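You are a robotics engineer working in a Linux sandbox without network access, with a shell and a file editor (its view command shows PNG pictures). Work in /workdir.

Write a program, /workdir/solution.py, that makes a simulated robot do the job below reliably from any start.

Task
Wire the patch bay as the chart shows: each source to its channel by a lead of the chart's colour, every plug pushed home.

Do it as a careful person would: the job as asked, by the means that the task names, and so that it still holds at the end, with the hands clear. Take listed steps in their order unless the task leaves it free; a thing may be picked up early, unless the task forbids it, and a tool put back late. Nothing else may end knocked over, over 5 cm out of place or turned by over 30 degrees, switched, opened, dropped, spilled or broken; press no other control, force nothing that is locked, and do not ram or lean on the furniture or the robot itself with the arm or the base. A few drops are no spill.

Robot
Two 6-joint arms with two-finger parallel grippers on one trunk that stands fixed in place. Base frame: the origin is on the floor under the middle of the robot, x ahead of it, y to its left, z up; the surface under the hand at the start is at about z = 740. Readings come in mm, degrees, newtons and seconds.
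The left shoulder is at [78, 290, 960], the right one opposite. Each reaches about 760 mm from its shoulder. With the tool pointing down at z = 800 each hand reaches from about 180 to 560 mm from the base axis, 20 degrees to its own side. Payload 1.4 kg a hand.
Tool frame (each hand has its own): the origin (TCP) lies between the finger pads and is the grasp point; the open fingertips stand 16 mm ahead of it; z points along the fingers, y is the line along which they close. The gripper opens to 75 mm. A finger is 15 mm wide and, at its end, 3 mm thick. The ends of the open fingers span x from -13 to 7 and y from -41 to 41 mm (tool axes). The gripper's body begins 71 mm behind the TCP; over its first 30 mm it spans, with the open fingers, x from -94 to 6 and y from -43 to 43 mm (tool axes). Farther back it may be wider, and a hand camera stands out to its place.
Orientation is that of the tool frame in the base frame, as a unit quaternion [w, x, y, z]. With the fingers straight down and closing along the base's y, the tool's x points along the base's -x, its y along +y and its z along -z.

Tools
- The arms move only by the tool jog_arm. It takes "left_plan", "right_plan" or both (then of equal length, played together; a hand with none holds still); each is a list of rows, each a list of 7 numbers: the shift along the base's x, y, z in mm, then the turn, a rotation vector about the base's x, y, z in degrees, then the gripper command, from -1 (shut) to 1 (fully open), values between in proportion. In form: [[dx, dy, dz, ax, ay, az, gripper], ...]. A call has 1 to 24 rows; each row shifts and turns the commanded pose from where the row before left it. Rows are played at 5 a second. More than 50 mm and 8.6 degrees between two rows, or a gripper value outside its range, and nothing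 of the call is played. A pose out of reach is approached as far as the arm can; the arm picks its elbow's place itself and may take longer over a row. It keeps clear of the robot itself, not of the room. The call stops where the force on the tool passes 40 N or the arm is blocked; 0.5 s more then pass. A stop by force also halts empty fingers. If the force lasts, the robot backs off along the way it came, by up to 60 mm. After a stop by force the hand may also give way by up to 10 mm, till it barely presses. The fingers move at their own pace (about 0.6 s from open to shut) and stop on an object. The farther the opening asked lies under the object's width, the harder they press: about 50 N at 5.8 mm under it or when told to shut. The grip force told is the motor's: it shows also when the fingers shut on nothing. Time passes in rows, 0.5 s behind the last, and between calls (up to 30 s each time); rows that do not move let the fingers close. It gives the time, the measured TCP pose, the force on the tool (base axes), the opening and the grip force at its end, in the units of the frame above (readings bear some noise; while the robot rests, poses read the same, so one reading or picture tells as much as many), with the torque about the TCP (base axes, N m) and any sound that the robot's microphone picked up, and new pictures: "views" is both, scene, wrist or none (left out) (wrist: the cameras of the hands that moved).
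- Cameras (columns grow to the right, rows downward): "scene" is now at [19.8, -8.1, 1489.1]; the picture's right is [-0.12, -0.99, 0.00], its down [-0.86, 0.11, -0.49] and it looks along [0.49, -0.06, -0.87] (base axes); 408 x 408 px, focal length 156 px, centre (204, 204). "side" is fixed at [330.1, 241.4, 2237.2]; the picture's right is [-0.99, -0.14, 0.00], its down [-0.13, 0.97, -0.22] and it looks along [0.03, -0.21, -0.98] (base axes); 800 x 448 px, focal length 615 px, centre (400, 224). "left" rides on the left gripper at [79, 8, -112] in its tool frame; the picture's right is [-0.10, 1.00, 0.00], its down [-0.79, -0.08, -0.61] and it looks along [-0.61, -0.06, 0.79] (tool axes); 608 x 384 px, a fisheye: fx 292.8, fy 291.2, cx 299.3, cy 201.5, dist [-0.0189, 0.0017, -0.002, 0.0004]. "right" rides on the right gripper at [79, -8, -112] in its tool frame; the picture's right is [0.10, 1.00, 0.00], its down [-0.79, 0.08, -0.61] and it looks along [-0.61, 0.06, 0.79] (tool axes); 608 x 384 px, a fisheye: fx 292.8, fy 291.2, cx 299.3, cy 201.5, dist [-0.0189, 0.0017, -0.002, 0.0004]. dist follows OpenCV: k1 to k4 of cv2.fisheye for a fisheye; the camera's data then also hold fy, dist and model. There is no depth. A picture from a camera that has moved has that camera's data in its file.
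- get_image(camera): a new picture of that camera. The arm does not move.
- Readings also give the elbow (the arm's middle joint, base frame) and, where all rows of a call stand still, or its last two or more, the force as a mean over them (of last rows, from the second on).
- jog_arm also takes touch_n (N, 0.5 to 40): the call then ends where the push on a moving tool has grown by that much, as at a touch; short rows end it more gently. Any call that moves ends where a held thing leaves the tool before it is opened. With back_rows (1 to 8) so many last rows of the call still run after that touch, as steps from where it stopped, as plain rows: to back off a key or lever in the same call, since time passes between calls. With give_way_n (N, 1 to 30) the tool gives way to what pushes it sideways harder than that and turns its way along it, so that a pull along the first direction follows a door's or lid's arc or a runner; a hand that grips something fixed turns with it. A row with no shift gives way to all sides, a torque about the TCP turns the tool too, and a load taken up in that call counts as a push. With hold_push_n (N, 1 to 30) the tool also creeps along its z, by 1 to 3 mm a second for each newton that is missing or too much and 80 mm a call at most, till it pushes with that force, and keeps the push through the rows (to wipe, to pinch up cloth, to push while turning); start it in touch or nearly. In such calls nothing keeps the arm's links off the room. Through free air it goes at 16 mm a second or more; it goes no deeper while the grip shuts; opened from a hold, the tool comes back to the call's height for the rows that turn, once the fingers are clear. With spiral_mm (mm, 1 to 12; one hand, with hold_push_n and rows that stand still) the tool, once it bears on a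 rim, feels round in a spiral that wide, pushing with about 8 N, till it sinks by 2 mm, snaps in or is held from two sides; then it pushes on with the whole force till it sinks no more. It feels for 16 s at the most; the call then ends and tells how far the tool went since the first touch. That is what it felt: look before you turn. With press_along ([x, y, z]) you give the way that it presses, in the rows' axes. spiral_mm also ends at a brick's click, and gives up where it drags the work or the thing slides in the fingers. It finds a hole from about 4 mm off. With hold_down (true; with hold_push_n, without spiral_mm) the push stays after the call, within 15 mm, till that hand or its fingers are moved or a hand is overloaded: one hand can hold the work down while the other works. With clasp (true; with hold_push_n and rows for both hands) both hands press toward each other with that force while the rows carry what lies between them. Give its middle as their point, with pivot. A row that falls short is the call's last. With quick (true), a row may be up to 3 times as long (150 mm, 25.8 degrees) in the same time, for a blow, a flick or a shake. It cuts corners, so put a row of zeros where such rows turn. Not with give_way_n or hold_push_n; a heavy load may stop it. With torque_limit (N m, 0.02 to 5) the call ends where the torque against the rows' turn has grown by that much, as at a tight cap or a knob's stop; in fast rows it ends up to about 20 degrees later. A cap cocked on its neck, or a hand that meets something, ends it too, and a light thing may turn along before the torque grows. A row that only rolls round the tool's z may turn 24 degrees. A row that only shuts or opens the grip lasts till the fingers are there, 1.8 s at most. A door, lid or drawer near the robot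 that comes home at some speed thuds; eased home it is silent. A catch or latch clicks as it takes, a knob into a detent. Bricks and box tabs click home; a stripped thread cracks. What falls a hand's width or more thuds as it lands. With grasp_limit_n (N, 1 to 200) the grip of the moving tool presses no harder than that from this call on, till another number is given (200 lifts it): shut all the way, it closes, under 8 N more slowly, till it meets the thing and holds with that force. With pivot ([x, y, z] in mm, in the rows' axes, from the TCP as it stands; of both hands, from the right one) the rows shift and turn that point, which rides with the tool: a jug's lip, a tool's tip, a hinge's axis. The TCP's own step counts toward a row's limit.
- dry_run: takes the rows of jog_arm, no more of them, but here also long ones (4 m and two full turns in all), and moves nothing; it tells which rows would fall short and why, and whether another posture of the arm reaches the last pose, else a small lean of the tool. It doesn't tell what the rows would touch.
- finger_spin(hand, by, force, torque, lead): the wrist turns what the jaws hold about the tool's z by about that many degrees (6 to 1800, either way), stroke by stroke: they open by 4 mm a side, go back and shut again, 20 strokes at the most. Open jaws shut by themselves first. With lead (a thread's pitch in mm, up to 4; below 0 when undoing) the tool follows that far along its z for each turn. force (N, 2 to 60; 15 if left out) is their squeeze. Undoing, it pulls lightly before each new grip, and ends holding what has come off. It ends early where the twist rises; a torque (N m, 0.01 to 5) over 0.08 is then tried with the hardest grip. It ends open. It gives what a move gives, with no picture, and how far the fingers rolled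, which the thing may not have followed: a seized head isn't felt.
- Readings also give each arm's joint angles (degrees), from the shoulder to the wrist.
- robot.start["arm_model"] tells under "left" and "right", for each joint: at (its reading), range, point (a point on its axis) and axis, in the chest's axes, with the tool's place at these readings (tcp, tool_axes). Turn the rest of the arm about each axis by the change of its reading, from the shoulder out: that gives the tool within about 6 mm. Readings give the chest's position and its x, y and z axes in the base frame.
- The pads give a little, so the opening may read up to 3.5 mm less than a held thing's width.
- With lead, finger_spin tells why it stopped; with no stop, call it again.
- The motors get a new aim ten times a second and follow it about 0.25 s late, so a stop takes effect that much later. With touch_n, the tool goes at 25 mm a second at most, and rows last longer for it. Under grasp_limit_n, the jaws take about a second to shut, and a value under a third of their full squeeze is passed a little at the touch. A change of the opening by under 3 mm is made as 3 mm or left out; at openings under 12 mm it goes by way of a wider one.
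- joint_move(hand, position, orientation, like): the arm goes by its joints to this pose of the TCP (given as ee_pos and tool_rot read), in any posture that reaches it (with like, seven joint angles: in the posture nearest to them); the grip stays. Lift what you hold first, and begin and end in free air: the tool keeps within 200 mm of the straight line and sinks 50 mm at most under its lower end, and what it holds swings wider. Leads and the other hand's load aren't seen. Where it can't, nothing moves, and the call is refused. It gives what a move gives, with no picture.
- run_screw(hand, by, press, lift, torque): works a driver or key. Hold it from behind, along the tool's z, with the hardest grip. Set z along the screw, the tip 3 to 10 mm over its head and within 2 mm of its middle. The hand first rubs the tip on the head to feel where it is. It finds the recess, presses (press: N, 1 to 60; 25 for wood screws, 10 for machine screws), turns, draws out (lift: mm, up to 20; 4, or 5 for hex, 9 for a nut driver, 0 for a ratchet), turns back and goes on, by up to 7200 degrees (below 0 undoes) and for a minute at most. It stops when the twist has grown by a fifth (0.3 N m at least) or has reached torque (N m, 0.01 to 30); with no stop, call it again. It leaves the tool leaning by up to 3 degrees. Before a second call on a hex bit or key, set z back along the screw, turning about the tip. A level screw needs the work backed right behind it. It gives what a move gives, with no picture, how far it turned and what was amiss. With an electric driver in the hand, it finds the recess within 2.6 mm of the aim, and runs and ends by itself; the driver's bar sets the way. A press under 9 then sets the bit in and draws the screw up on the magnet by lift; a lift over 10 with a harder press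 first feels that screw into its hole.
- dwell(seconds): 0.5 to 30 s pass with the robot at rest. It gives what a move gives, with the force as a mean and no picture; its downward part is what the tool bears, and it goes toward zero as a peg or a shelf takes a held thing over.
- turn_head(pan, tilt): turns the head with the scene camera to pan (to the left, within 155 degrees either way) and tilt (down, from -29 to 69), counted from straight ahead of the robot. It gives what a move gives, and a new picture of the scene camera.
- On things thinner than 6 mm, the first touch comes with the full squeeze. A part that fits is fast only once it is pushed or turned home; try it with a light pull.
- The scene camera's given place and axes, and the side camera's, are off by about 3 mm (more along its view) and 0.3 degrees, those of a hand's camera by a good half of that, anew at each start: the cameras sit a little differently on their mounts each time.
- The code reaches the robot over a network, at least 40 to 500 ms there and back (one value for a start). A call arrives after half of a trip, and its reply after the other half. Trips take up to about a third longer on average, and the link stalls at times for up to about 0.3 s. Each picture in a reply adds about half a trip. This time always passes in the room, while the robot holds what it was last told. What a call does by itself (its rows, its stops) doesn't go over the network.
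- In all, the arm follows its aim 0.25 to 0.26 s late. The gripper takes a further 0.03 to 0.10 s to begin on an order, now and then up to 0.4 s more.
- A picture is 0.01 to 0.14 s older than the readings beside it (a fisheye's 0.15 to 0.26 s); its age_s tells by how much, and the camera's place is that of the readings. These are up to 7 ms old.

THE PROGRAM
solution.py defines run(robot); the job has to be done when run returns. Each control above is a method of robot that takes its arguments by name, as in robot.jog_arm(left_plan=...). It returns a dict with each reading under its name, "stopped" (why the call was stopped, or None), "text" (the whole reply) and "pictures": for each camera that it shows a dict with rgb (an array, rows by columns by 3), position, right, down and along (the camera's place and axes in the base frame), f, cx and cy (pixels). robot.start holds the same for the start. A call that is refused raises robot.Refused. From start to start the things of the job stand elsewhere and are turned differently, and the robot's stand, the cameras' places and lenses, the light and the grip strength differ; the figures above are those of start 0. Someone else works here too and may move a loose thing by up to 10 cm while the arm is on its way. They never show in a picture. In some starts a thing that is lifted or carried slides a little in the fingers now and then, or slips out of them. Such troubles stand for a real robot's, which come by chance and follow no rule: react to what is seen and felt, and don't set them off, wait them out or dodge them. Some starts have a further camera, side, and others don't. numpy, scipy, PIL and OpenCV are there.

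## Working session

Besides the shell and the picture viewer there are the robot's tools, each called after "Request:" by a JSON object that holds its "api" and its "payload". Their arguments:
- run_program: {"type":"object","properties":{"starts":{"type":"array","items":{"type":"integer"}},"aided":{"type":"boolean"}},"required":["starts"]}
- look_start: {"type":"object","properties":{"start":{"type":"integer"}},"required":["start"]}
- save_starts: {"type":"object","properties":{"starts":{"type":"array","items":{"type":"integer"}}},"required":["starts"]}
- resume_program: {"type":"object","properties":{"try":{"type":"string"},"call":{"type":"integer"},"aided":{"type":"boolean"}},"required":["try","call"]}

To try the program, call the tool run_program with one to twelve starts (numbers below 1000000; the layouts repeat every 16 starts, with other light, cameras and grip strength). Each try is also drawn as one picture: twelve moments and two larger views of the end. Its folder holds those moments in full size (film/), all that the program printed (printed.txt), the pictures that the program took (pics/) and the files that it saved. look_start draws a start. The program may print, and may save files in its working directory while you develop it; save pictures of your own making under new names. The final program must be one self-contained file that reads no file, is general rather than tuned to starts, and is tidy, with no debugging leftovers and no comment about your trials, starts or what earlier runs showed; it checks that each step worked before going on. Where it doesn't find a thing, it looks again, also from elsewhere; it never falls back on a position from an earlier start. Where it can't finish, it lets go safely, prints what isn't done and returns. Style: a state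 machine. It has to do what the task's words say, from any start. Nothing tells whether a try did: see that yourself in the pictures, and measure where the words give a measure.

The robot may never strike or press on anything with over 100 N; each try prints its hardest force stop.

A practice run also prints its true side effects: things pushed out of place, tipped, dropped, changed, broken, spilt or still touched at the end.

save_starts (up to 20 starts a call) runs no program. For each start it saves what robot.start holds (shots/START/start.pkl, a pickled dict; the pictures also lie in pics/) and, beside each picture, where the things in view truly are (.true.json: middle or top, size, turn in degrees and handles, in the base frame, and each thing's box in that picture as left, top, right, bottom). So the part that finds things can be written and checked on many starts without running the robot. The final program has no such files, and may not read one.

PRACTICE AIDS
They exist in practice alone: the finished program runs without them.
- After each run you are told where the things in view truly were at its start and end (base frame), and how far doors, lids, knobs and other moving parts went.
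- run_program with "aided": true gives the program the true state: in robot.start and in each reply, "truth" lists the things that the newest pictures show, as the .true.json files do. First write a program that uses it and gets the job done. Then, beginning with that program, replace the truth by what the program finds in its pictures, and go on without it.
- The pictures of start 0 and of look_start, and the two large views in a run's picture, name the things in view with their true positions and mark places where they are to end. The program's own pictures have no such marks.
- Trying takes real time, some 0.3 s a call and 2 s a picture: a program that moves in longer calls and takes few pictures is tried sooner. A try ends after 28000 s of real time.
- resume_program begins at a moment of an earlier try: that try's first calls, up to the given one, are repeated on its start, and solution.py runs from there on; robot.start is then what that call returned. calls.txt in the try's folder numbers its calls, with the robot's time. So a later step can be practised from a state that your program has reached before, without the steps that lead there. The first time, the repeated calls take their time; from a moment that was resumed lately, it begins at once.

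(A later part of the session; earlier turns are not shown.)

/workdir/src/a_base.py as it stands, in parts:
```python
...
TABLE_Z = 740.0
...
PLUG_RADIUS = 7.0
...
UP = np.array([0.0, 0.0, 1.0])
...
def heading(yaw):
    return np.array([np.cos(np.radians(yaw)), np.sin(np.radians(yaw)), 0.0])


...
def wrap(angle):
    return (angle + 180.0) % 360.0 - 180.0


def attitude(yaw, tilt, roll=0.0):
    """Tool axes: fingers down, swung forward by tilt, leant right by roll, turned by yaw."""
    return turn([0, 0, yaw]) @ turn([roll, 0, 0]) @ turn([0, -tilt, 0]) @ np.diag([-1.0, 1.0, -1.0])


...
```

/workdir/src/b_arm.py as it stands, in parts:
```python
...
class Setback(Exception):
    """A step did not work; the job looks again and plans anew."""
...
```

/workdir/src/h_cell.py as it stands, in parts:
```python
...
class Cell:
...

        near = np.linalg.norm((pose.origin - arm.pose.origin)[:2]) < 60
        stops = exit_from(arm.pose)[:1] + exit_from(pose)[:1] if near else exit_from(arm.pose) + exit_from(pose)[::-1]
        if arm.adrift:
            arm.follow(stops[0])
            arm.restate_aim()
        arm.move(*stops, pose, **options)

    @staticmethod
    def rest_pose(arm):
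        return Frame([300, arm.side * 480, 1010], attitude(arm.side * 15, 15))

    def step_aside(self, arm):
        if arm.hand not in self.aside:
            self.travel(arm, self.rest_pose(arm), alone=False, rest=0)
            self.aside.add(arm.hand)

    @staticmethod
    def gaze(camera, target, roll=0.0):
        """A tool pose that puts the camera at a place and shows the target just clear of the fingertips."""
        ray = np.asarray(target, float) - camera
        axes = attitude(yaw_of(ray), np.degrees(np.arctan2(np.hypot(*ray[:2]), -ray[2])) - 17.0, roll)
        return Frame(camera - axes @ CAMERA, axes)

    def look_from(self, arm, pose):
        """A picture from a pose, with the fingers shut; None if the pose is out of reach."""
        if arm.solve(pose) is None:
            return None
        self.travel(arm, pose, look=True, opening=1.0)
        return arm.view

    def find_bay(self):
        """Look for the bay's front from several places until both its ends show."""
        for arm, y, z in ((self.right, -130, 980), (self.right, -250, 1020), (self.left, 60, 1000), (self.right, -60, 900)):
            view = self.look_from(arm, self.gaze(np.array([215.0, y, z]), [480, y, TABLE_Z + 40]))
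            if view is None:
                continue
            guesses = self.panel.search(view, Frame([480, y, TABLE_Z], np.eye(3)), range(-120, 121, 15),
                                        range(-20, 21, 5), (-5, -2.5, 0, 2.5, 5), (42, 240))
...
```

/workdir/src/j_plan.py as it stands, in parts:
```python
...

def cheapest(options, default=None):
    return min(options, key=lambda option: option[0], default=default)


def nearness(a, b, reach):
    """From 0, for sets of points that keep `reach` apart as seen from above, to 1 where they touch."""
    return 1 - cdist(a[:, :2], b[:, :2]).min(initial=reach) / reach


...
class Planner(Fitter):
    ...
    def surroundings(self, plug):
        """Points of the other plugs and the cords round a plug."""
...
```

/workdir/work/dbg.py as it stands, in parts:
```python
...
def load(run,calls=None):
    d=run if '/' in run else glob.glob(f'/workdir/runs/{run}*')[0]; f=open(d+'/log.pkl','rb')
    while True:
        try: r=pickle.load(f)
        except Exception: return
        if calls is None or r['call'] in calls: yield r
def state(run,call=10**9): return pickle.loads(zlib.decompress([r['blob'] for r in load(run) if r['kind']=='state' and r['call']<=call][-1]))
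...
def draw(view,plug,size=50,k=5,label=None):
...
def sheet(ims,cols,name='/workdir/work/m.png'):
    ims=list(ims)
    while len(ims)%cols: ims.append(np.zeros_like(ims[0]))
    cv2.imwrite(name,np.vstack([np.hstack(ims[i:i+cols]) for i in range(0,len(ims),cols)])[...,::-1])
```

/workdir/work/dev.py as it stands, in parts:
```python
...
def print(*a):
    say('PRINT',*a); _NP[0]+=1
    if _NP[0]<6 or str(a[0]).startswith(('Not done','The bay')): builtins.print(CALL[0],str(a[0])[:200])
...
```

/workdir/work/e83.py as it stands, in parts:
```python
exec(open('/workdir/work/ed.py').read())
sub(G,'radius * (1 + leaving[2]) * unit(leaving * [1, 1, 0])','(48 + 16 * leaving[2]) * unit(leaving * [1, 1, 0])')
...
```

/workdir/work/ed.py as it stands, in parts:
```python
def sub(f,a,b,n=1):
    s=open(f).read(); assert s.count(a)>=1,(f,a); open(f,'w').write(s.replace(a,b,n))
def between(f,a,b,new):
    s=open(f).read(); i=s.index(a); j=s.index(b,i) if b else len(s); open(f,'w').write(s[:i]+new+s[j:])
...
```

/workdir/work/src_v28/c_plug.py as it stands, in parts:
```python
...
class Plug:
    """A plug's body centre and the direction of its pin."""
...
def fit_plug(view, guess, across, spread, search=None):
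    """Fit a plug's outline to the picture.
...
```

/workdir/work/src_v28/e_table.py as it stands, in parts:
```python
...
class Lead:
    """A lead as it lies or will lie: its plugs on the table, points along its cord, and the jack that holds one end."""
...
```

View /workdir/work/m.png

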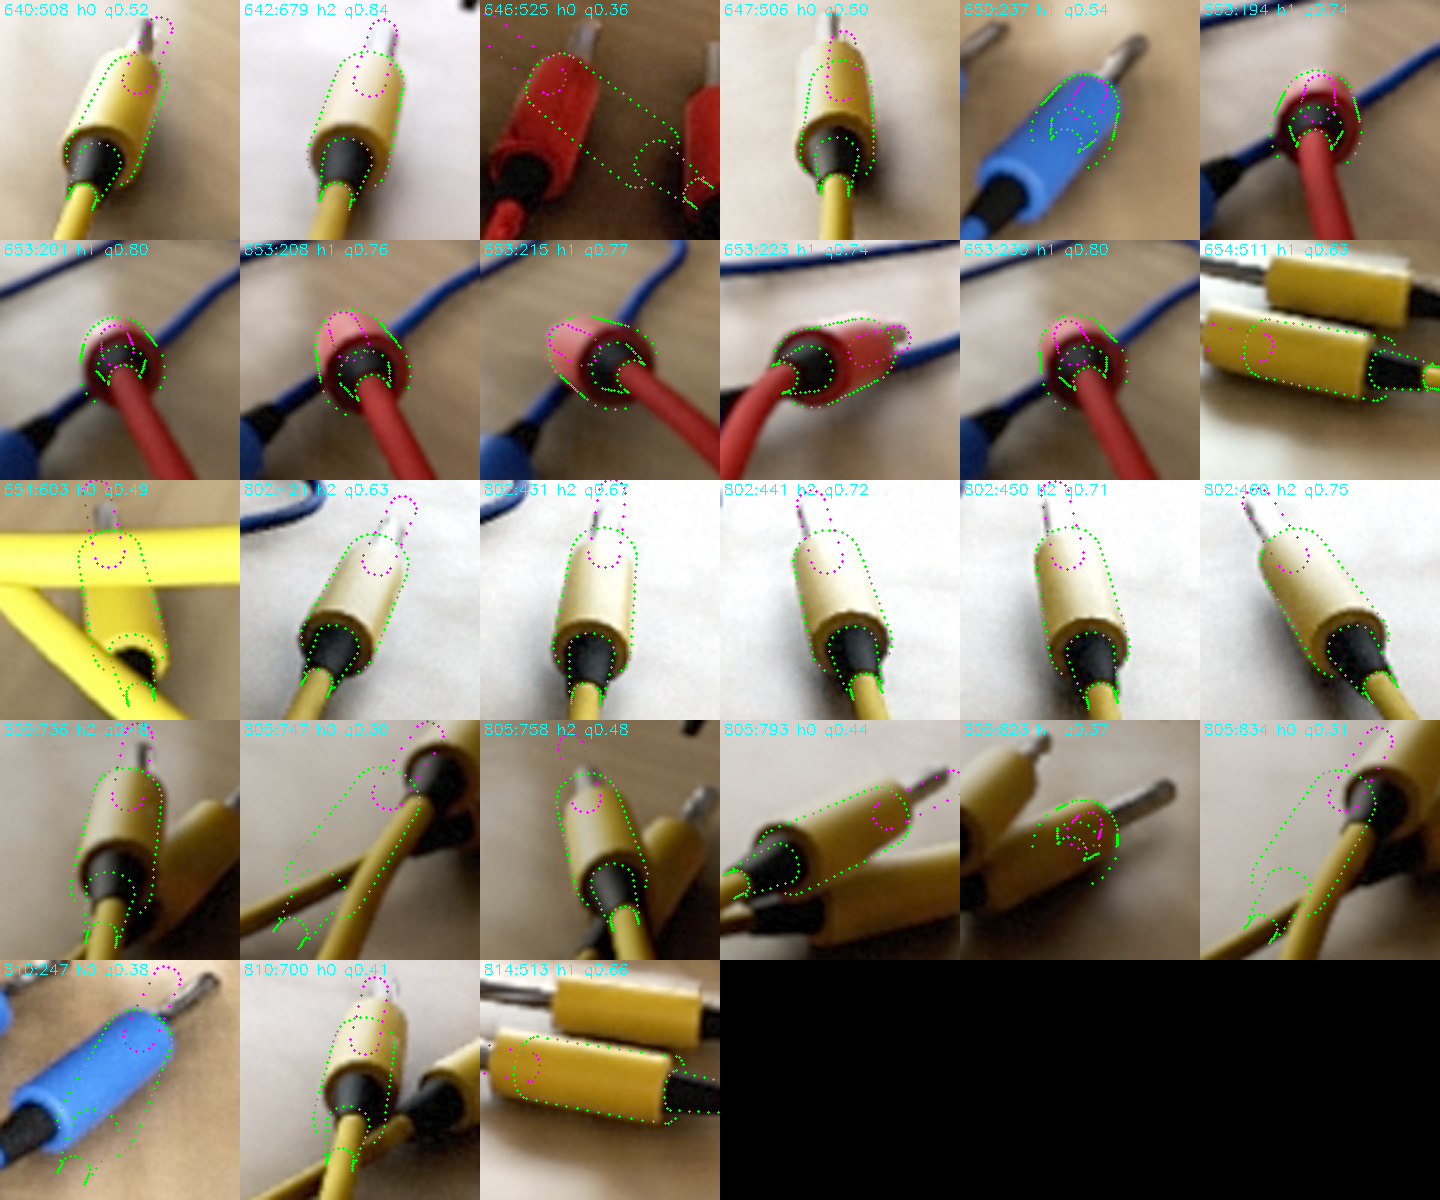

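```bash
cd /workdir && cp -r src work/src_v30 && cat work/ed.py && cat > work/e31.py <<'E'
exec(open('/workdir/work/ed.py').read())
between(I,'''    @staticmethod
    def see_lying(''','''    @staticmethod
    def shut_at(''','''    @staticmethod
    def see_lying(arm, plug, raised, reach, failures):
        """From over it, find a plug near where it is thought to lie: flat or on cords, propped on its tip, or on another.

        The more often it has failed, the poorer a fit will do; the fingers then tell whether it was right.
        """
        fits = []
        for lift, dip, width, least in ((2.0 * raised, 0.0, 1, 0.55), (10.0, 0.33, 1, 0.7), (2.0 * raised, 0.0, 2, 0.6),
                                        (13.0, -0.1, 2, 0.7)):
            shifts = np.arange(-reach * width, reach * width + 1, 1.5)
            guess = Plug(plug.colour, [*plug.centre[:2], TABLE_Z + PLUG_RADIUS + lift], heading(plug.yaw) - dip * UP)
            spread = np.array((14, 14, 3.2, 14, 4.5) if lift else (14, 14, 1.2, 14, 1.5)) * [width, width, 1, width, 1]
            found = fit_plug(arm.view, guess, np.cross(UP, guess.axis), spread,
                             (shifts[::2], shifts, (0,), range(-14 * width, 14 * width + 1, 7), (0,)))
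            fits.append((least - found.quality, found))
            if found.quality > least:
                break
        lacking, found = cheapest(fits)
        if lacking > 0.08 * min(failures, 3):
            raise Setback(f"the {plug.colour} plug isn't where it was")
        return found

''')
sub(J,'''def cheapest(options, default=None):
    return min(options, key=lambda option: option[0], default=default)


''','',1)
sub(A,'''def attitude(''','''def cheapest(options, default=None):
    """Of tuples that begin with a cost, the one that costs least."""
    return min(options, key=lambda option: option[0], default=default)


def attitude(''',1)
E
python3 work/e31.py && cat > work/t92.py <<'E'
# replay see_lying at all "isn't where it was" setbacks of a run set
exec(open('/workdir/work/dbg.py').read())
import re
ims=[]
for d in sorted(sum([glob.glob('/workdir/runs/%s_*'%r) for r in sys.argv[1:]],[])):
    calls=[int(m[1]) for m in re.finditer(r"\[(\d+) \d+s\] PRINT PICK: the \w+ plug isn't where",open(d+'/out.txt').read())][:6 if '805' in d else 2]
    if not calls: continue
    for r in load(d):
        if r['call']>max(calls): break
        if r['kind']=='state' and r['call'] in calls:
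            job=pickle.loads(zlib.decompress(r['blob']))
            if job.state.name!='RECOVER': continue
            _,arm,plug,grip=job.current.hold
            raised = nearness(Lead(plug.colour, [plug]).points, job.surroundings(plug), 9) > 0
            t=time.time()
            try: f=job.see_lying(arm,plug,raised,18,3)
            except Setback: f=plug; f.quality=0
            print(d[-3:],r['call'],int(raised),'q%.2f %s y%d p%.0f'%(f.quality,np.round(f.centre-[*plug.centre[:2],747]),round(wrap(f.yaw-plug.yaw)),np.degrees(f.axis[2])),'%.1fs'%(time.time()-t))
            ims.append(draw(arm.view,f,40,3,'%s:%d q%.2f'%(d[-3:],r['call'],f.quality)))
sheet(ims,6)
E
timeout 400 python3 work/t92.py 028 030
```

```text
def sub(f,a,b,n=1):
    s=open(f).read(); assert s.count(a)>=1,(f,a); open(f,'w').write(s.replace(a,b,n))
def between(f,a,b,new):
    s=open(f).read(); i=s.index(a); j=s.index(b,i) if b else len(s); open(f,'w').write(s[:i]+new+s[j:])
A,B,C,D,E_,F,G,H,I,J,K=['/workdir/src/'+n+'.py' for n in 'a_base b_arm c_plug d_bay e_table f_chart g_grip h_cell i_fitter j_plan k_job'.split()]
640 508 0 q0.72 [-9.  4. 11.] y-2 p-4 0.5s
642 679 0 q0.84 [-4.  7. 13.] y-2 p-0 0.4s
646 525 0 q0.81 [ 13. -17.   3.] y-28 p1 0.3s
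647 506 0 q0.50 [12. 19. -2.] y-2 p-1 0.4s
650 237 0 q0.90 [ 7. -6. -2.] y-30 p1 0.3s
653 194 1 q0.74 [-5. -7. 19.] y0 p-21 0.1s
653 201 1 q0.80 [-4. -1.  9.] y-2 p-21 0.1s
654 511 0 q0.72 [ 3. 34. -1.] y41 p-0 0.3s
654 603 1 q0.49 [ -1. -16.  -3.] y7 p4 0.4s
802 421 0 q0.72 [-15.  16.   6.] y-2 p2 0.3s
802 431 0 q0.74 [-15.  15.   7.] y-2 p2 0.3s
805 736 0 q0.45 [ 7. 34.  1.] y4 p0 0.4s
805 747 0 q0.39 [21. 39. -2.] y-7 p1 0.4s
805 758 0 q0.61 [ 9. 16. 12.] y1 p0 0.4s
805 793 0 q0.44 [ 2. 24. -0.] y-11 p0 0.4s
805 823 1 q0.46 [ 7. 53. -5.] y-18 p6 0.4s
805 834 0 q0.43 [18. 33. -1.] y-9 p3 0.4s
810 247 0 q0.85 [11. -6.  1.] y-37 p3 0.3s
810 700 1 q0.72 [ 6. 11. 10.] y-1 p-4 0.3s
814 513 0 q0.80 [ 1. 19.  2.] y41 p0 0.3s
```

View /workdir/work/m.png

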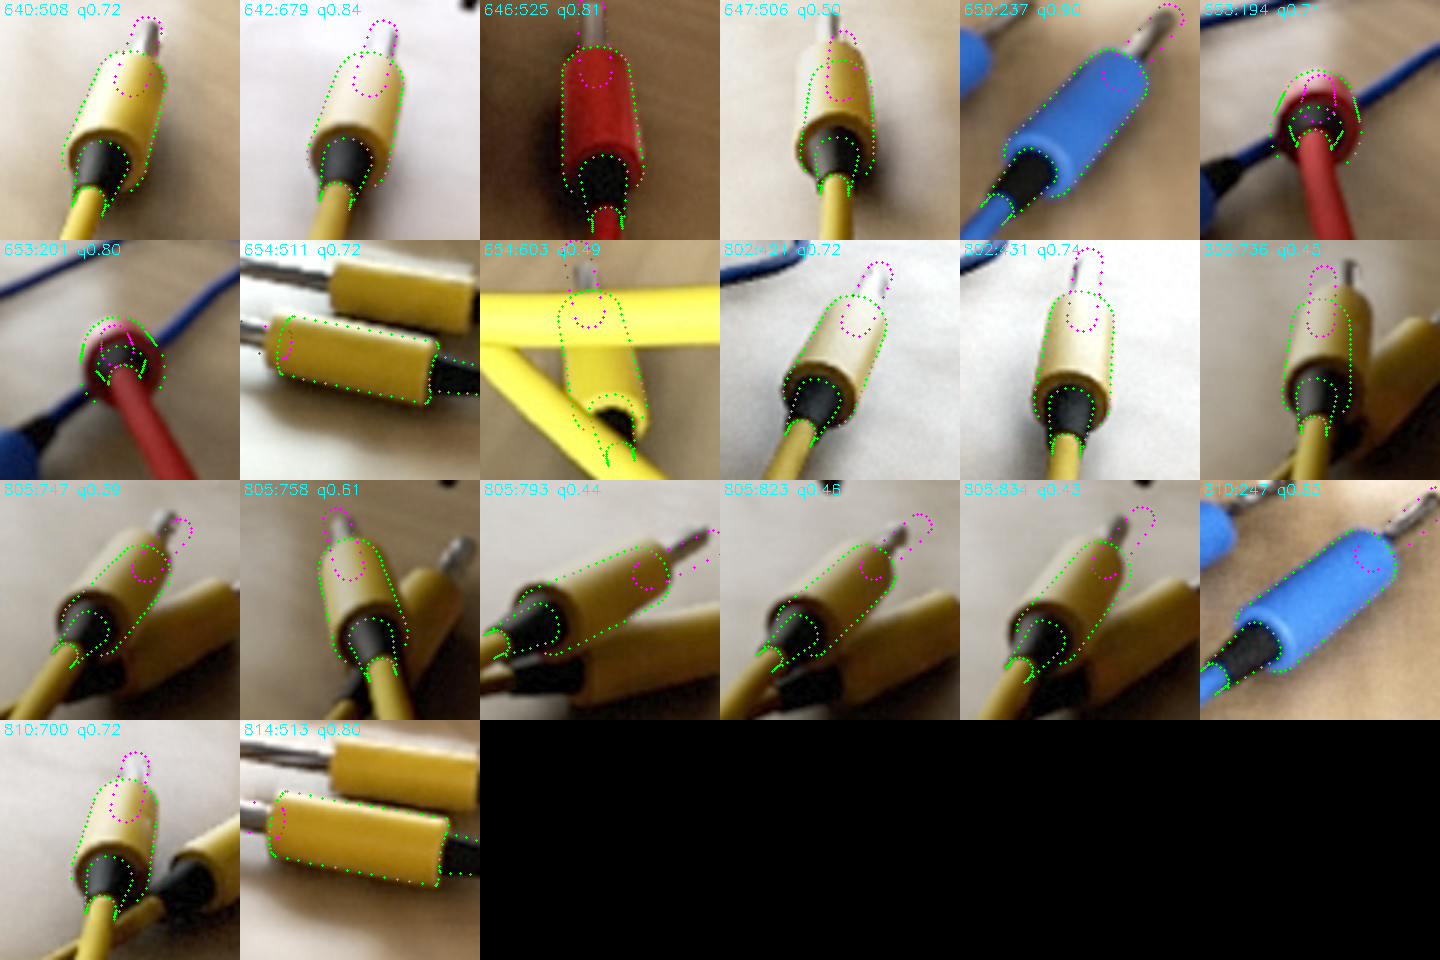

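```bash
cd /workdir && awk -F'[[ ]' '$2>=467 && $2<=480' runs/030_start802/out.txt | cut -c1-200 | sed 's/  */ /g'; awk -F'[[ ]' '$2>=486 && $2<=494' runs/030_start806/out.txt | cut -c1-200 | sed 's/  */ /g'
```

```text
[467 1236s] l look_from/travel/move/follow [447.7 236.8 935.6] [ 0.2 -0.7 -0.8] lag [-0.1 1.2 -1.1 0.7 -0.3 -0.5] F [-7.42, 0.52, -2.32] w 0.0 PIC 
[467 1236s] LEADS r(615,-433,124)/(650,-413,123) y(380,-147,157) b(295,152,-92)/(339,146,-94) r(485,167,-85)/(513,172,-60) y(398,234,107)/(511,220,42)
[467 1236s] STATE plan_state
[467 1236s] MOVE U8r+0 right yellow from (-92,365,109) grip (42.0, -14, 0) cost 9.1 land (-90,-332,-62) cpu 1.0
[467 1236s] STATE pick_state
[468 1241s] l step_aside/travel/move/follow [ 298.8 484. 1011. ] [14.7 15. -0.2] lag [ 0.2 -1.5 -0.7 0.6 -0.7 -0.2] F [0.9, -0.7, -3.1] w 0.0 
[469 1245s] r pick_state/travel/move/follow [364.4 -7.3 939. ] [65.4 32.7 -9.2] lag [ 0.1 0.7 -0.3 -1.9 -1.1 -1.4] F [-3.3, -2.9, -1.6] w 28.3 
[470 1249s] r pick_state/travel/move/follow [394.9 230.5 805.2] [107.6 42.4 -14.4] lag [ 0.1 1.9 -0.5 -1. -0.7 -0.5] F [-1.0, -1.62, 1.41] w 28.3 PIC 
[471 1250s] r pick_state/move/follow [380.1 246.2 810. ] [104.1 42.3 -15.1] lag [ 0.1 -1.8 0.4 -0.9 0.5 0.6] F [5.22, 7.49, -1.92] w 28.3 PIC 
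[472 1253s] r pick_state/pick/shut_at/settle [389.2 240. 786.3] [107. 42.6 -15.4] lag [ 0.3 1.6 0.5 -0.8 0.6 -0.5] F [-1.6, -3.5, 2.0] w 28.3 
[473 1256s] r pick_state/pick/shut_at/settle [385.2 236.5 782.7] [107.3 42.2 -13.9] lag [ 0.4 1.7 0.5 -0.8 0.6 -0.8] F [-1.1, -1.9, 2.6] w 28.3 
[474 1257s] r pick/shut_at/move/follow [384.9 236.2 770.4] [107.5 41.8 -13.9] lag [ 0.4 2.3 0.9 -2. 0.5 -0.9] F [0.3, -2.0, 5.8] w 28.3 
[475 1258s] r pick_state/pick/shut_at/press [387.4 238.4 772.2] [107.3 42.2 -14.7] lag [-0.1 2.6 1. 0.5 0.9 -0.6] F [-2.6, -3.6, 6.0] w 28.3 
[476 1260s] r pick_state/pick/shut_at/grip [387.4 237.4 770.2] [108. 41.9 -14.9] lag [-0.1 2.4 1. 0.3 1. -0.2] F [-2.37, -2.61, 4.27] w 12.2 PIC 
[476 1260s] BOTTOM [-4.4 0.2 -2.3] pitch 1.1 yaw -1.0 q 0.64 slid -4.4
[477 1261s] r pick_state/pick/follow/feel_way [388. 242.2 781. ] [108. 42.1 -15.4] lag [ 0.3 -2. 0.4 0.1 0.5 0.7] F [2.1, 1.6, -2.4] w 12.2 
[478 1263s] r pick_state/pick/follow/feel_way [382.4 245.6 814.4] [107.5 41.7 -14. ] lag [ 0.4 -1.8 0.1 -0.2 0.4 0.6] F [-0.5, -1.31, -2.41] w 12.2 PIC 
[478 1263s] PICKED yellow [383.5 250. 754.6] 108 (42.0, -14, 0) w 12.2 [-0.8 0.3 -2.9] pitch 2.6 yaw -1.4 q 0.66 bite 3.9
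[478 1263s] STATE carry_state
[479 1264s] r carry/move/follow/feel_way [384. 249.4 867. ] [107.3 42.4 -15. ] lag [ 0.3 -1.5 -0.1 0.4 0.5 0.6] F [0.0, -0.9, -2.4] w 12.2 
[480 1266s] r carry/move/follow/feel_way [405.1 239.1 920.2] [ 96.4 46.9 -12.6] lag [-0.2 -1.5 1.6 -1.5 0.2 1.2] F [3.6, 5.5, -0.7] w 12.2 
[486 1294s] l step_aside/travel/move/follow [ 305.6 483.6 1010. ] [15.7 16.5 0.6] lag [-0.5 -1. -1.3 0.1 -1. -1.1] F [1.4, 0.6, -1.2] w 0.0 
[487 1298s] r pick_state/travel/move/follow [349. -50.2 937.3] [47. 30.7 0.2] lag [ 0.2 0.9 -1. -1.2 -0.6 -0.6] F [-4.1, -3.3, -0.8] w 28.1 
[488 1301s] r pick_state/travel/move/follow [382.8 204.8 804.9] [83.6 41.8 -0.6] lag [ 0.3 1.8 0.4 -1. -0.9 -0.2] F [0.63, 0.21, 2.16] w 28.1 PIC 
[489 1303s] r pick_state/pick/shut_at/settle [380.6 194.4 776.6] [81. 41.9 0.1] lag [-0.1 1.9 -0. -0.8 -0.6 0.8] F [-1.3, -0.4, 1.5] w 28.1 
[490 1304s] r pick/shut_at/move/follow [379.4 192.7 759.9] [81.2 41.4 0.5] lag [-0.2 2.6 -1.2 -1.6 -0.6 -0.4] F [-3.5, -5.6, 3.1] w 28.1 
[491 1306s] r pick_state/pick/shut_at/press [381.7 197.4 762.2] [83.4 42.5 -1.4] lag [ 0.4 2.6 0.6 0.5 -0.1 0.6] F [2.5, -0.4, 6.6] w 28.1 
[492 1307s] r pick_state/pick/shut_at/grip [381.2 197.8 762.3] [83.4 42.7 -1.1] lag [ 0.4 2.6 0.5 0.7 -0. 0.4] F [1.47, 0.45, 4.76] w 12.5 PIC 
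[492 1307s] BOTTOM [-2.7 1.9 -3.1] pitch -11.2 yaw 0.1 q 0.62 slid -2.7
[493 1308s] r pick_state/pick/follow/feel_way [378.7 198.6 763.4] [83.3 42.4 -0.9] lag [ 0.5 -1.4 -1.2 0.7 0.8 0.8] F [-0.9, -0.1, -2.8] w 12.5 
[494 1310s] r pick_state/pick/follow/feel_way [378.4 202.3 795.5] [81.7 40.8 0.4] lag [ 0.5 -1.6 -1.2 0.1 0.8 1. ] F [0.01, -1.05, -3.02] w 12.5 PIC 
[494 1310s] PICKED yellow [383.6 209. 750.1] 81 (42.0, 0, 0) w 12.5 [-2.9 2. 2.2] pitch -0.9 yaw 0.2 q 0.65 bite 9.3
[494 1310s] STATE carry_state
```

```bash
cd /workdir && cat > work/e31.py <<'E'
exec(open('/workdir/work/ed.py').read())
between(I,'''    @staticmethod
    def see_lying(''','''    @staticmethod
    def shut_at(''','''    @staticmethod
    def see_lying(arm, plug, raised, reach, failures):
        """From over it, find a plug within reach of where it is thought to lie; else propped on its tip; else further off.

        The more often it has failed, the poorer a fit will do; the fingers then tell whether it was right.
        """
        fits, flat = [], max(2.0 * raised, plug.centre[2] - TABLE_Z - PLUG_RADIUS)
        for lift, dip, width, heights, spread, least in (
                (flat, 0.0, 1, (0,), (14, 14, 3.2, 14, 4.5) if flat > 1 else (14, 14, 1.2, 14, 1.5), 0.55),
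                (10.0, 0.33, 1, (0,), (14, 14, 3.2, 14, 4.5), 0.7),
                (8.0, 0.0, 2, (-8, 0, 8, 16), (28, 28, 8, 28, 4.5), 0.6)):
            shifts = np.arange(-reach * width, reach * width + 1, 1.5)
            guess = Plug(plug.colour, [*plug.centre[:2], TABLE_Z + PLUG_RADIUS + lift], heading(plug.yaw) - dip * UP)
            found = fit_plug(arm.view, guess, np.cross(UP, guess.axis), spread,
                             (shifts[::2], shifts, heights, range(-14 * width, 14 * width + 1, 7), (0,)))
            fits.append((least - found.quality, found))
            if found.quality > least:
                break
        lacking, found = cheapest(fits)
        if lacking > 0.08 * min(failures, 3):
            raise Setback(f"the {plug.colour} plug isn't where it was")
        return found

''')
E
python3 work/e31.py; /usr/bin/time -f %MkB timeout 400 python3 work/t92.py 028 030
```

```text
bash: /usr/bin/time: No such file or directory
```

```bash
cd /workdir && echo "import resource; print(resource.getrusage(0).ru_maxrss//1000,'MB')" >> work/t92.py; timeout 400 python3 work/t92.py 028 030
```

```text
640 508 0 q0.71 [-9.  4. 11.] y-3 p-4 0.9s
642 679 0 q0.84 [-4.  7. 13.] y-2 p-1 0.8s
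646 525 0 q0.81 [ 11. -18.   4.] y-28 p1 0.8s
647 506 0 q0.63 [2. 4. 9.] y0 p1 0.9s
650 237 0 q0.90 [ 6. -7. -2.] y-30 p2 0.8s
653 194 1 q0.74 [-5. -7. 19.] y0 p-21 0.1s
653 201 1 q0.80 [-4. -1.  9.] y-2 p-21 0.1s
654 511 0 q0.76 [21. 56.  5.] y42 p0 0.9s
654 603 1 q0.49 [ -1. -16.  -3.] y7 p4 0.8s
802 421 0 q0.74 [-13.  10.   9.] y-2 p1 0.8s
802 431 0 q0.77 [-14.  10.   9.] y-2 p1 0.7s
805 736 0 q0.52 [-5. 11. 15.] y1 p-1 0.8s
805 747 0 q0.51 [ 3. 10. 16.] y-1 p-2 0.8s
805 758 0 q0.61 [10. 17. 12.] y1 p1 0.7s
805 793 0 q0.44 [ 2. 25. -0.] y-11 p1 0.7s
805 823 1 q0.41 [-2. 33.  5.] y-15 p0 0.7s
805 834 0 q0.43 [10. 16.  8.] y-8 p-1 0.7s
810 247 0 q0.88 [10. -7.  0.] y-38 p3 0.8s
810 700 1 q0.72 [ 5.  9. 11.] y-1 p-4 0.8s
814 513 0 q0.66 [ 6. 21. -0.] y25 p-9 0.8s
479 MB
```

```bash
cd /workdir && awk -F'[[ ]' '$2>=169 && $2<=183' runs/030_start813/out.txt | cut -c1-420 | sed 's/  */ /g'; cat > work/t96.py <<'E'
exec(open('/workdir/work/dbg.py').read())
job=state('030_start813',175); print(job.left.chain.low,job.left.chain.high)
for run,cs in (('030_start813',range(171,181)),('030_start804',range(486,491))):
  for r in load(run,set(cs)):
    if r['kind']=='call': print(r['call'],r['aim'],r['reading'])
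E
timeout 100 python3 work/t96.py; awk -F'[[ ]' '$2>=487 && $2<=489' runs/030_start804/out.txt | cut -c1-420 | sed 's/  */ /g'
```

```text
[169 506s] l pick/shut_at/move/follow [631.6 324.1 772.7] [-82.7 42.1 14.4] lag [ 0.4 -1.9 7.4 -6.5 -1.2 -0.4] F [0.9, -0.3, 2.3] w 48.9 
[170 507s] l pick_state/pick/shut_at/press [628. 321.6 764.7] [-82.7 42.8 12.5] lag [ 0.3 -1.6 5.8 -4.2 0.8 -0.6] F [-10.0, -1.5, 1.2] w 48.9 
[171 509s] l pick_state/pick/shut_at/grip [627.4 321.9 764.9] [-83. 42.5 12.3] lag [ 0.3 -1.9 6.6 -5.1 0.6 -0.4] F [-0.86, 0.06, 1.27] w 11.3 PIC 
[171 509s] BOTTOM [ 0.9 -0.7 -9. ] pitch 1.3 yaw -2.7 q 0.85 slid 2.6
[172 511s] l pick_state/pick/follow/feel_way [622.6 312.8 789.9] [-82.2 42.2 10.6] lag [ 0.4 -5.5 8.3 -7.1 0.6 0.5] F [6.88, 2.28, -1.39] w 11.3 PIC 
[172 511s] PICKED yellow [630.6 310.2 747.3] -122 (42.0, 14, 40) w 11.3 [ 2.8 -0.8 -9.5] pitch 1.7 yaw -2.8 q 0.85 bite -2.5
[172 511s] PRINT PICK: the yellow plug sits badly in the fingers
[172 511s] STATE recover_state
[173 513s] l recover_state/relax [623.7 315.3 798.1] [-80.7 41.6 8.8] lag [ 0.1 -2.1 6.4 -4.9 -0.1 -0.1] F [-9.3, -1.8, 0.6] w 11.3 
[174 515s] l recover_state/relax [628.1 313.9 810.2] [-80.4 42.1 8. ] lag [ -0. -7.4 17.7 -10.7 0.1 -0.2] F [-4.1, 0.1, 0.2] w 11.3 
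[174 515s] STATE shift_state
[175 520s] l bring/move/follow/feel_way [627.1 313.3 812.2] [-81.6 42.2 8.8] lag [ 0.1 -11.3 25.4 -15. 0.3 0.3] F [-3.0, -0.1, 0.9] w 11.3 ["left hand out of reach, approached as far as the arm can: row 1 (row 1: the arm can't take that pose from this posture; short by 15.0 mm and 3.0 degrees)"]
[175 520s] PRINT SHIFT: the left arm: the arm can't take that pose from this posture
[175 520s] STATE recover_state
[176 521s] l recover_state/relax [627.6 313.8 812.7] [-81.6 42.2 8.8] lag [ 0.2 -9.7 22.1 -13.3 0.3 0.3] F [-3.6, 0.2, 1.7] w 11.3 ["left hand out of reach, approached as far as the arm can: row 1 (row 1: the arm can't take that pose from this posture; short by 3.0 mm and 0.0 degrees)"]
[176 521s] PRINT RECOVER: the left arm: the arm can't take that pose from this posture
[176 521s] STATE recover_state
[177 522s] l recover_state/relax [626.4 313.2 813. ] [-80.6 42.3 8. ] lag [ 0.1 -2.4 6.9 -5.1 0.2 -0. ] F [-4.2, 1.1, 0.9] w 11.3 ["left hand out of reach, approached as far as the arm can: row 2 (row 2: the arm can't take that pose from this posture; short by 4.0 mm and 0.0 degrees)"]
[177 522s] PRINT RECOVER: the left arm: the arm can't take that pose from this posture
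[177 522s] STATE recover_state
[178 524s] l recover_state/relax [615.1 311.7 799.4] [-80.2 41.7 4.5] lag [-0.1 -0.4 -1.6 -0.8 -0.1 -0.2] F [4.4, 0.9, -0.7] w 11.1 
[179 525s] l recover_state/relax [610.9 310.8 799. ] [-80.6 41.9 3.6] lag [ 0. -0.6 1.1 -1.9 0. -0. ] F [-2.4, -1.8, -1.0] w 11.1 
[180 528s] l drop_gently/put_down/move/follow [593. 329.2 767.3] [-54.8 40.3 -2.8] lag [ 0.2 1.1 1. -3.1 1.1 -0.1] F [-1.4, -0.7, 0.8] w 11.1 
[181 529s] l recover_state/drop_gently/put_down [593.7 330.2 766.8] [-54.9 40.1 -2.4] lag [ 0.1 0.1 -0. -0.1 0.1 -0. ] F [-3.5, -0.9, 0.6] w 11.1 
[182 531s] l recover_state/drop_gently/put_down/grip [587.4 329.5 765.6] [-54.5 39.4 -4.1] lag [ 0.1 0.1 0. -1.4 0.1 -0.1] F [-3.72, -1.13, -0.09] w 26.0 
[183 533s] l drop_gently/put_down/follow/feel_way [595. 322.8 806.7] [-57.2 39.8 -2.9] lag [ 0.3 -2.5 0.8 -1.8 1.1 -1. ] F [-0.3, 0.1, -2.6] w 26.0 
[-148.  -88.    2.  -88.    2. -118.] [173. 118. 175.  88. 178. 118.]
171 [ -9.04  72.46  45.67  50.32  45.36 -94.42] [ -9.31  74.38  39.04  55.44  44.78 -94.05]
172 [ -7.92  65.27  48.6   50.61  46.06 -88.61] [ -8.27  70.73  40.34  57.71  45.46 -89.09]
173 [ -8.27  70.73  40.34  57.71  45.46 -89.09] [ -8.37  72.83  33.91  62.56  45.53 -88.97]
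174 [ -8.37  72.83  33.91  62.56  45.53 -88.97] [ -8.33  80.24  16.24  73.25  45.43 -88.75]
175 [ -8.15  73.52  31.92  63.76  45.72 -88.21] [ -8.28  84.8    6.54  78.71  45.41 -88.48]
176 [ -8.15  73.69  31.53  63.99  45.72 -88.21] [ -8.32  83.35   9.41  77.33  45.41 -88.53]
177 [ -8.18  75.62  27.1   66.66  45.66 -88.27] [ -8.27  77.99  20.22  71.74  45.43 -88.26]
178 [ -8.27  77.99  20.22  71.74  45.43 -88.26] [ -8.22  78.43  21.85  72.57  45.51 -88.1 ]
179 [ -8.22  78.43  21.85  72.57  45.51 -88.1 ] [ -8.23  79.05  20.77  74.45  45.48 -88.08]
180 [ -9.36  61.99  66.03  32.05  51.82 -57.51] [ -9.58  60.88  65.05  35.15  50.74 -57.4 ]
486 [-21.3   73.02  43.31  47.1   58.27 -72.63] [-21.4   73.49  39.47  50.27  57.38 -72.98]
487 [-21.3   73.02  43.31  47.1   58.27 -72.63] [-21.4   74.25  37.87  51.94  57.34 -73.16]
488 [-20.01  67.76  41.81  53.    59.28 -68.94] [-20.46  74.05  33.77  58.96  58.2  -69.58]
489 [-21.03  70.67  29.93  64.18  56.87 -67.29] [-20.97  76.37  16.51  72.33  57.44 -67.87]
490 [-20.97  76.37  16.51  72.33  57.44 -67.87] [-21.51  74.8   17.97  72.47  57.3  -67.75]
[487 1324s] r pick_state/pick/shut_at/grip [ 607.9 -456.8 763.4] [55.9 35.2 -5. ] lag [ 0.1 -1.2 5.4 -4.8 0.9 0.5] F [-9.16, 4.18, 0.95] w 11.9 PIC 
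[487 1324s] BOTTOM [ 3.2 3.3 -4.3] pitch 8.5 yaw 0.1 q 0.62 slid 2.4
[488 1326s] r pick_state/pick/follow/feel_way [ 598.5 -446.1 780.3] [53.7 33.9 -0.5] lag [ 0.5 -6.3 8. -6. 1.1 0.6] F [0.03, -0.28, -2.81] w 11.9 PIC 
[488 1326s] PICKED red [ 621.3 -449.4 748.2] 73 (35, -7, -20.0) w 11.9 [ 2.1 3.3 -3.9] pitch 8.2 yaw 0.2 q 0.65 bite 1.4
[488 1326s] STATE shift_state
[489 1332s] r carry/move/follow/feel_way [ 601.2 -451.7 836. ] [51.9 34. -1.2] lag [-0.1 -5.7 13.4 -8.1 -0.6 0.6] F [-3.3, 2.1, 0.4] w 11.9 ["right hand out of reach, approached as far as the arm can: row 2 (row 2: the arm can't take that pose from this posture; short by 12.0 mm and 1.0 degrees)"]
[489 1332s] PRINT SHIFT: the right arm: the arm can't take that pose from this posture
[489 1332s] STATE recover_state
```

```bash
cd /workdir && awk -F'[[ ]' '$2>=152 && $2<=168' runs/030_start813/out.txt | cut -c1-300 | sed 's/  */ /g'; awk -F'[[ ]' '$2>=475 && $2<=486' runs/030_start804/out.txt | cut -c1-300 | sed 's/  */ /g'
```

```text
[152 469s] r step_aside/travel/move/follow [ 297.7 -477.2 1006.4] [-15. 14.6 -0.1] lag [-0.7 1.4 -1.7 1.3 -1.1 -1.4] F [-3.4, 2.5, -2.7] w 21.2 
[153 473s] l pick_state/travel/move/follow [407.2 324.6 909.1] [-76.8 39.9 12.4] lag [ 0.2 0.8 -0.5 0.6 -1.2 -1.5] F [-2.3, -0.4, -0.2] w 48.5 
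[154 477s] l pick_state/travel/move/follow [638.7 313.1 801.2] [-82.3 42.5 13.8] lag [ 0.4 1.6 -0.5 -0.2 0.9 0.2] F [-0.22, 0.6, 1.22] w 48.5 PIC 
[155 480s] l pick_state/pick/shut_at/settle [631. 321.5 772.1] [-81.2 41.8 14.7] lag [ 0.3 1.6 -0.3 0.1 -1. 0.1] F [0.9, 0.0, 2.2] w 48.5 
[156 482s] l pick_state/pick/shut_at/settle [624.2 321.1 773.3] [-82.1 41.8 13.6] lag [ 0.3 1.9 -0.5 -0.2 -1.3 0.3] F [-3.9, 0.2, 1.5] w 48.5 
[157 484s] l pick/shut_at/move/follow [623. 320.8 763.1] [-81.4 43.2 12.8] lag [-0.1 2.4 0.3 -1.9 -0.3 -1.1] F [-8.5, -2.4, 4.6] w 48.5 
[158 485s] l pick_state/pick/shut_at/press [627.7 318.1 765.5] [-83.2 43.7 15.1] lag [0.1 2.6 0.7 0.1 1.5 0.3] F [-6.8, -1.3, 4.2] w 48.3 
[159 487s] l pick_state/pick/shut_at/grip [621.9 316.7 762.7] [-82.6 44.1 13. ] lag [ 0.1 2.1 1.1 -0.8 1.7 0.1] F [-2.6, 0.05, 4.21] w 12.0 PIC 
[159 487s] BOTTOM [-13.8 -0.2 -5.2] pitch -1.4 yaw -0.4 q 0.86 slid -12.2
[160 489s] l pick_state/pick/grip [632.6 319.2 767.4] [-82.7 44.1 16.1] lag [0.2 2.5 0.9 0.9 1.9 0.2] F [0.68, -0.15, 0.93] w 48.7 ["left hand out of reach, approached as far as the arm can: row 1 (row 1: the arm can't take that pose from this posture; short by 0.0 mm and 3.0 degrees)"]
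[161 491s] l pick_state/pick/follow [626.8 319.5 787.7] [-81.9 42.1 12.2] lag [ 0.2 -2.9 6.4 -4.6 0.6 -1. ] F [-7.2, -1.5, -0.1] w 48.9 
[162 493s] l pick_state/pick/shut_at/settle [621.4 331.7 768.3] [-82.2 42. 11.2] lag [-0.5 -1.3 6.1 -5.5 0.5 -0.7] F [-0.6, -0.7, 1.5] w 48.9 
[163 495s] l pick/shut_at/move/follow [621.9 334. 762.5] [-81.9 43.1 12.3] lag [-0.2 -2.4 6.2 -6.6 -0.4 -0.5] F [6.7, 2.8, 2.6] w 48.9 
[164 496s] l pick_state/pick/shut_at/press [624.7 333. 762.1] [-83.4 43.3 13. ] lag [ 0.2 -1.2 6.4 -4.1 -0.1 0.2] F [-7.2, -1.4, 2.7] w 48.7 
[165 498s] l pick_state/pick/shut_at/grip [620.9 332.4 759.9] [-83.4 43.6 12.1] lag [ 0.2 -1.4 6.3 -4.9 0. 0.3] F [-8.38, -2.34, 1.93] w 12.0 PIC 
[165 498s] BOTTOM [ 8.5 -0.9 -5.1] pitch -0.9 yaw -2.1 q 0.83 slid 10.1
[166 500s] l pick_state/pick/grip [629. 333.3 763. ] [-83.8 43.4 14.3] lag [ 0.2 -1.5 6.9 -3.4 0. 0.5] F [-3.49, -0.69, 2.0] w 48.7 
[167 502s] l pick_state/pick/follow [623.4 332.3 764.6] [-82.3 42.6 11.8] lag [ 0.4 -5.6 8.7 -6.5 1. 0.6] F [9.0, 2.9, -1.4] w 48.9 
[168 504s] l pick_state/pick/shut_at/settle [622.9 325.2 768.2] [-81.8 41.9 11.8] lag [-0.3 -2.1 5.9 -5.4 -1.5 -0.9] F [1.6, 0.7, 0.6] w 48.9 
[475 1300s] r pick_state/travel/move/follow [ 472.8 -456.9 905.8] [52.8 34.9 -7.3] lag [ 0.2 1.4 -0.9 1. -1.1 -1.6] F [-5.7, 3.0, -1.0] w 36.1 
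[476 1303s] r pick_state/travel/move/follow [ 612.1 -456.8 804.6] [53.5 35.5 -7.4] lag [ 0.6 1.9 -0.4 0. 0.8 0.8] F [-0.1, -0.35, 1.88] w 36.1 PIC 
[477 1306s] r pick_state/pick/shut_at/settle [ 614.9 -459.1 779.4] [53.2 35.3 -7.9] lag [-0.4 2.4 -0.7 0.1 -0.7 -0.7] F [0.5, 0.8, 1.9] w 36.1 
[478 1307s] r pick/shut_at/move/follow [ 615.4 -458.7 762.6] [53.4 36. -7.7] lag [-0.2 3.1 -1.5 0.1 -0.2 -0.6] F [-10.6, 5.0, 4.0] w 36.1 
[479 1308s] r pick_state/pick/shut_at/press [ 617.7 -457.6 763.6] [53.5 37.2 -7.7] lag [-0.2 2.9 0.8 0.5 1.3 -0.6] F [-4.1, 1.2, 5.2] w 36.1 
[480 1311s] r pick_state/pick/shut_at/grip [ 608.4 -452.7 760.9] [53.8 36.9 -5.2] lag [-0.2 2.8 0.9 -1. 1.7 -0.5] F [-3.62, 2.28, 5.51] w 12.1 PIC 
[480 1311s] BOTTOM [-5.5 3.1 -3.4] pitch 6.5 yaw -0.4 q 0.64 slid -6.1
[481 1313s] r pick_state/pick/grip [ 619.3 -456.1 765.6] [53.9 37.7 -8. ] lag [-0.3 3. 0.9 0.6 1.8 -0.4] F [1.24, -0.75, 0.25] w 36.3 ["right hand out of reach, approached as far as the arm can: row 1 (row 1: the arm can't take that pose from this posture; short by 0.0 mm and 3.0 degrees)"
[482 1314s] r pick_state/pick/follow [ 618.3 -455.7 803.1] [53.4 35.5 -6.8] lag [ 0.3 -1.7 6. -4.9 0.9 0.4] F [-8.1, 3.2, 0.6] w 36.3 
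[483 1317s] r pick_state/pick/shut_at/settle [ 600. -460.7 762. ] [53.5 34. -3. ] lag [-0.3 -1.5 6. -6.2 -0.7 0.8] F [-8.0, 3.6, 2.5] w 36.3 
[484 1319s] r pick_state/pick/shut_at/settle [ 608.1 -461.7 774. ] [53.2 34.6 -5.4] lag [-0.4 -1.7 6.3 -5.6 -0.7 0.6] F [2.9, -1.0, 2.0] w 36.3 
[485 1321s] r pick/shut_at/move/follow [ 611.8 -463.6 769.9] [53.3 35. -6.4] lag [-0.4 -2.1 7.1 -6.5 -0.5 -0.9] F [3.2, -1.2, 0.4] w 36.3 
[486 1322s] r pick_state/pick/shut_at/press [ 609.3 -457.5 763.7] [55.6 35.4 -5.6] lag [ 0.1 -0.5 3.8 -3.2 0.9 0.4] F [-9.0, 4.9, 1.0] w 36.3 
```

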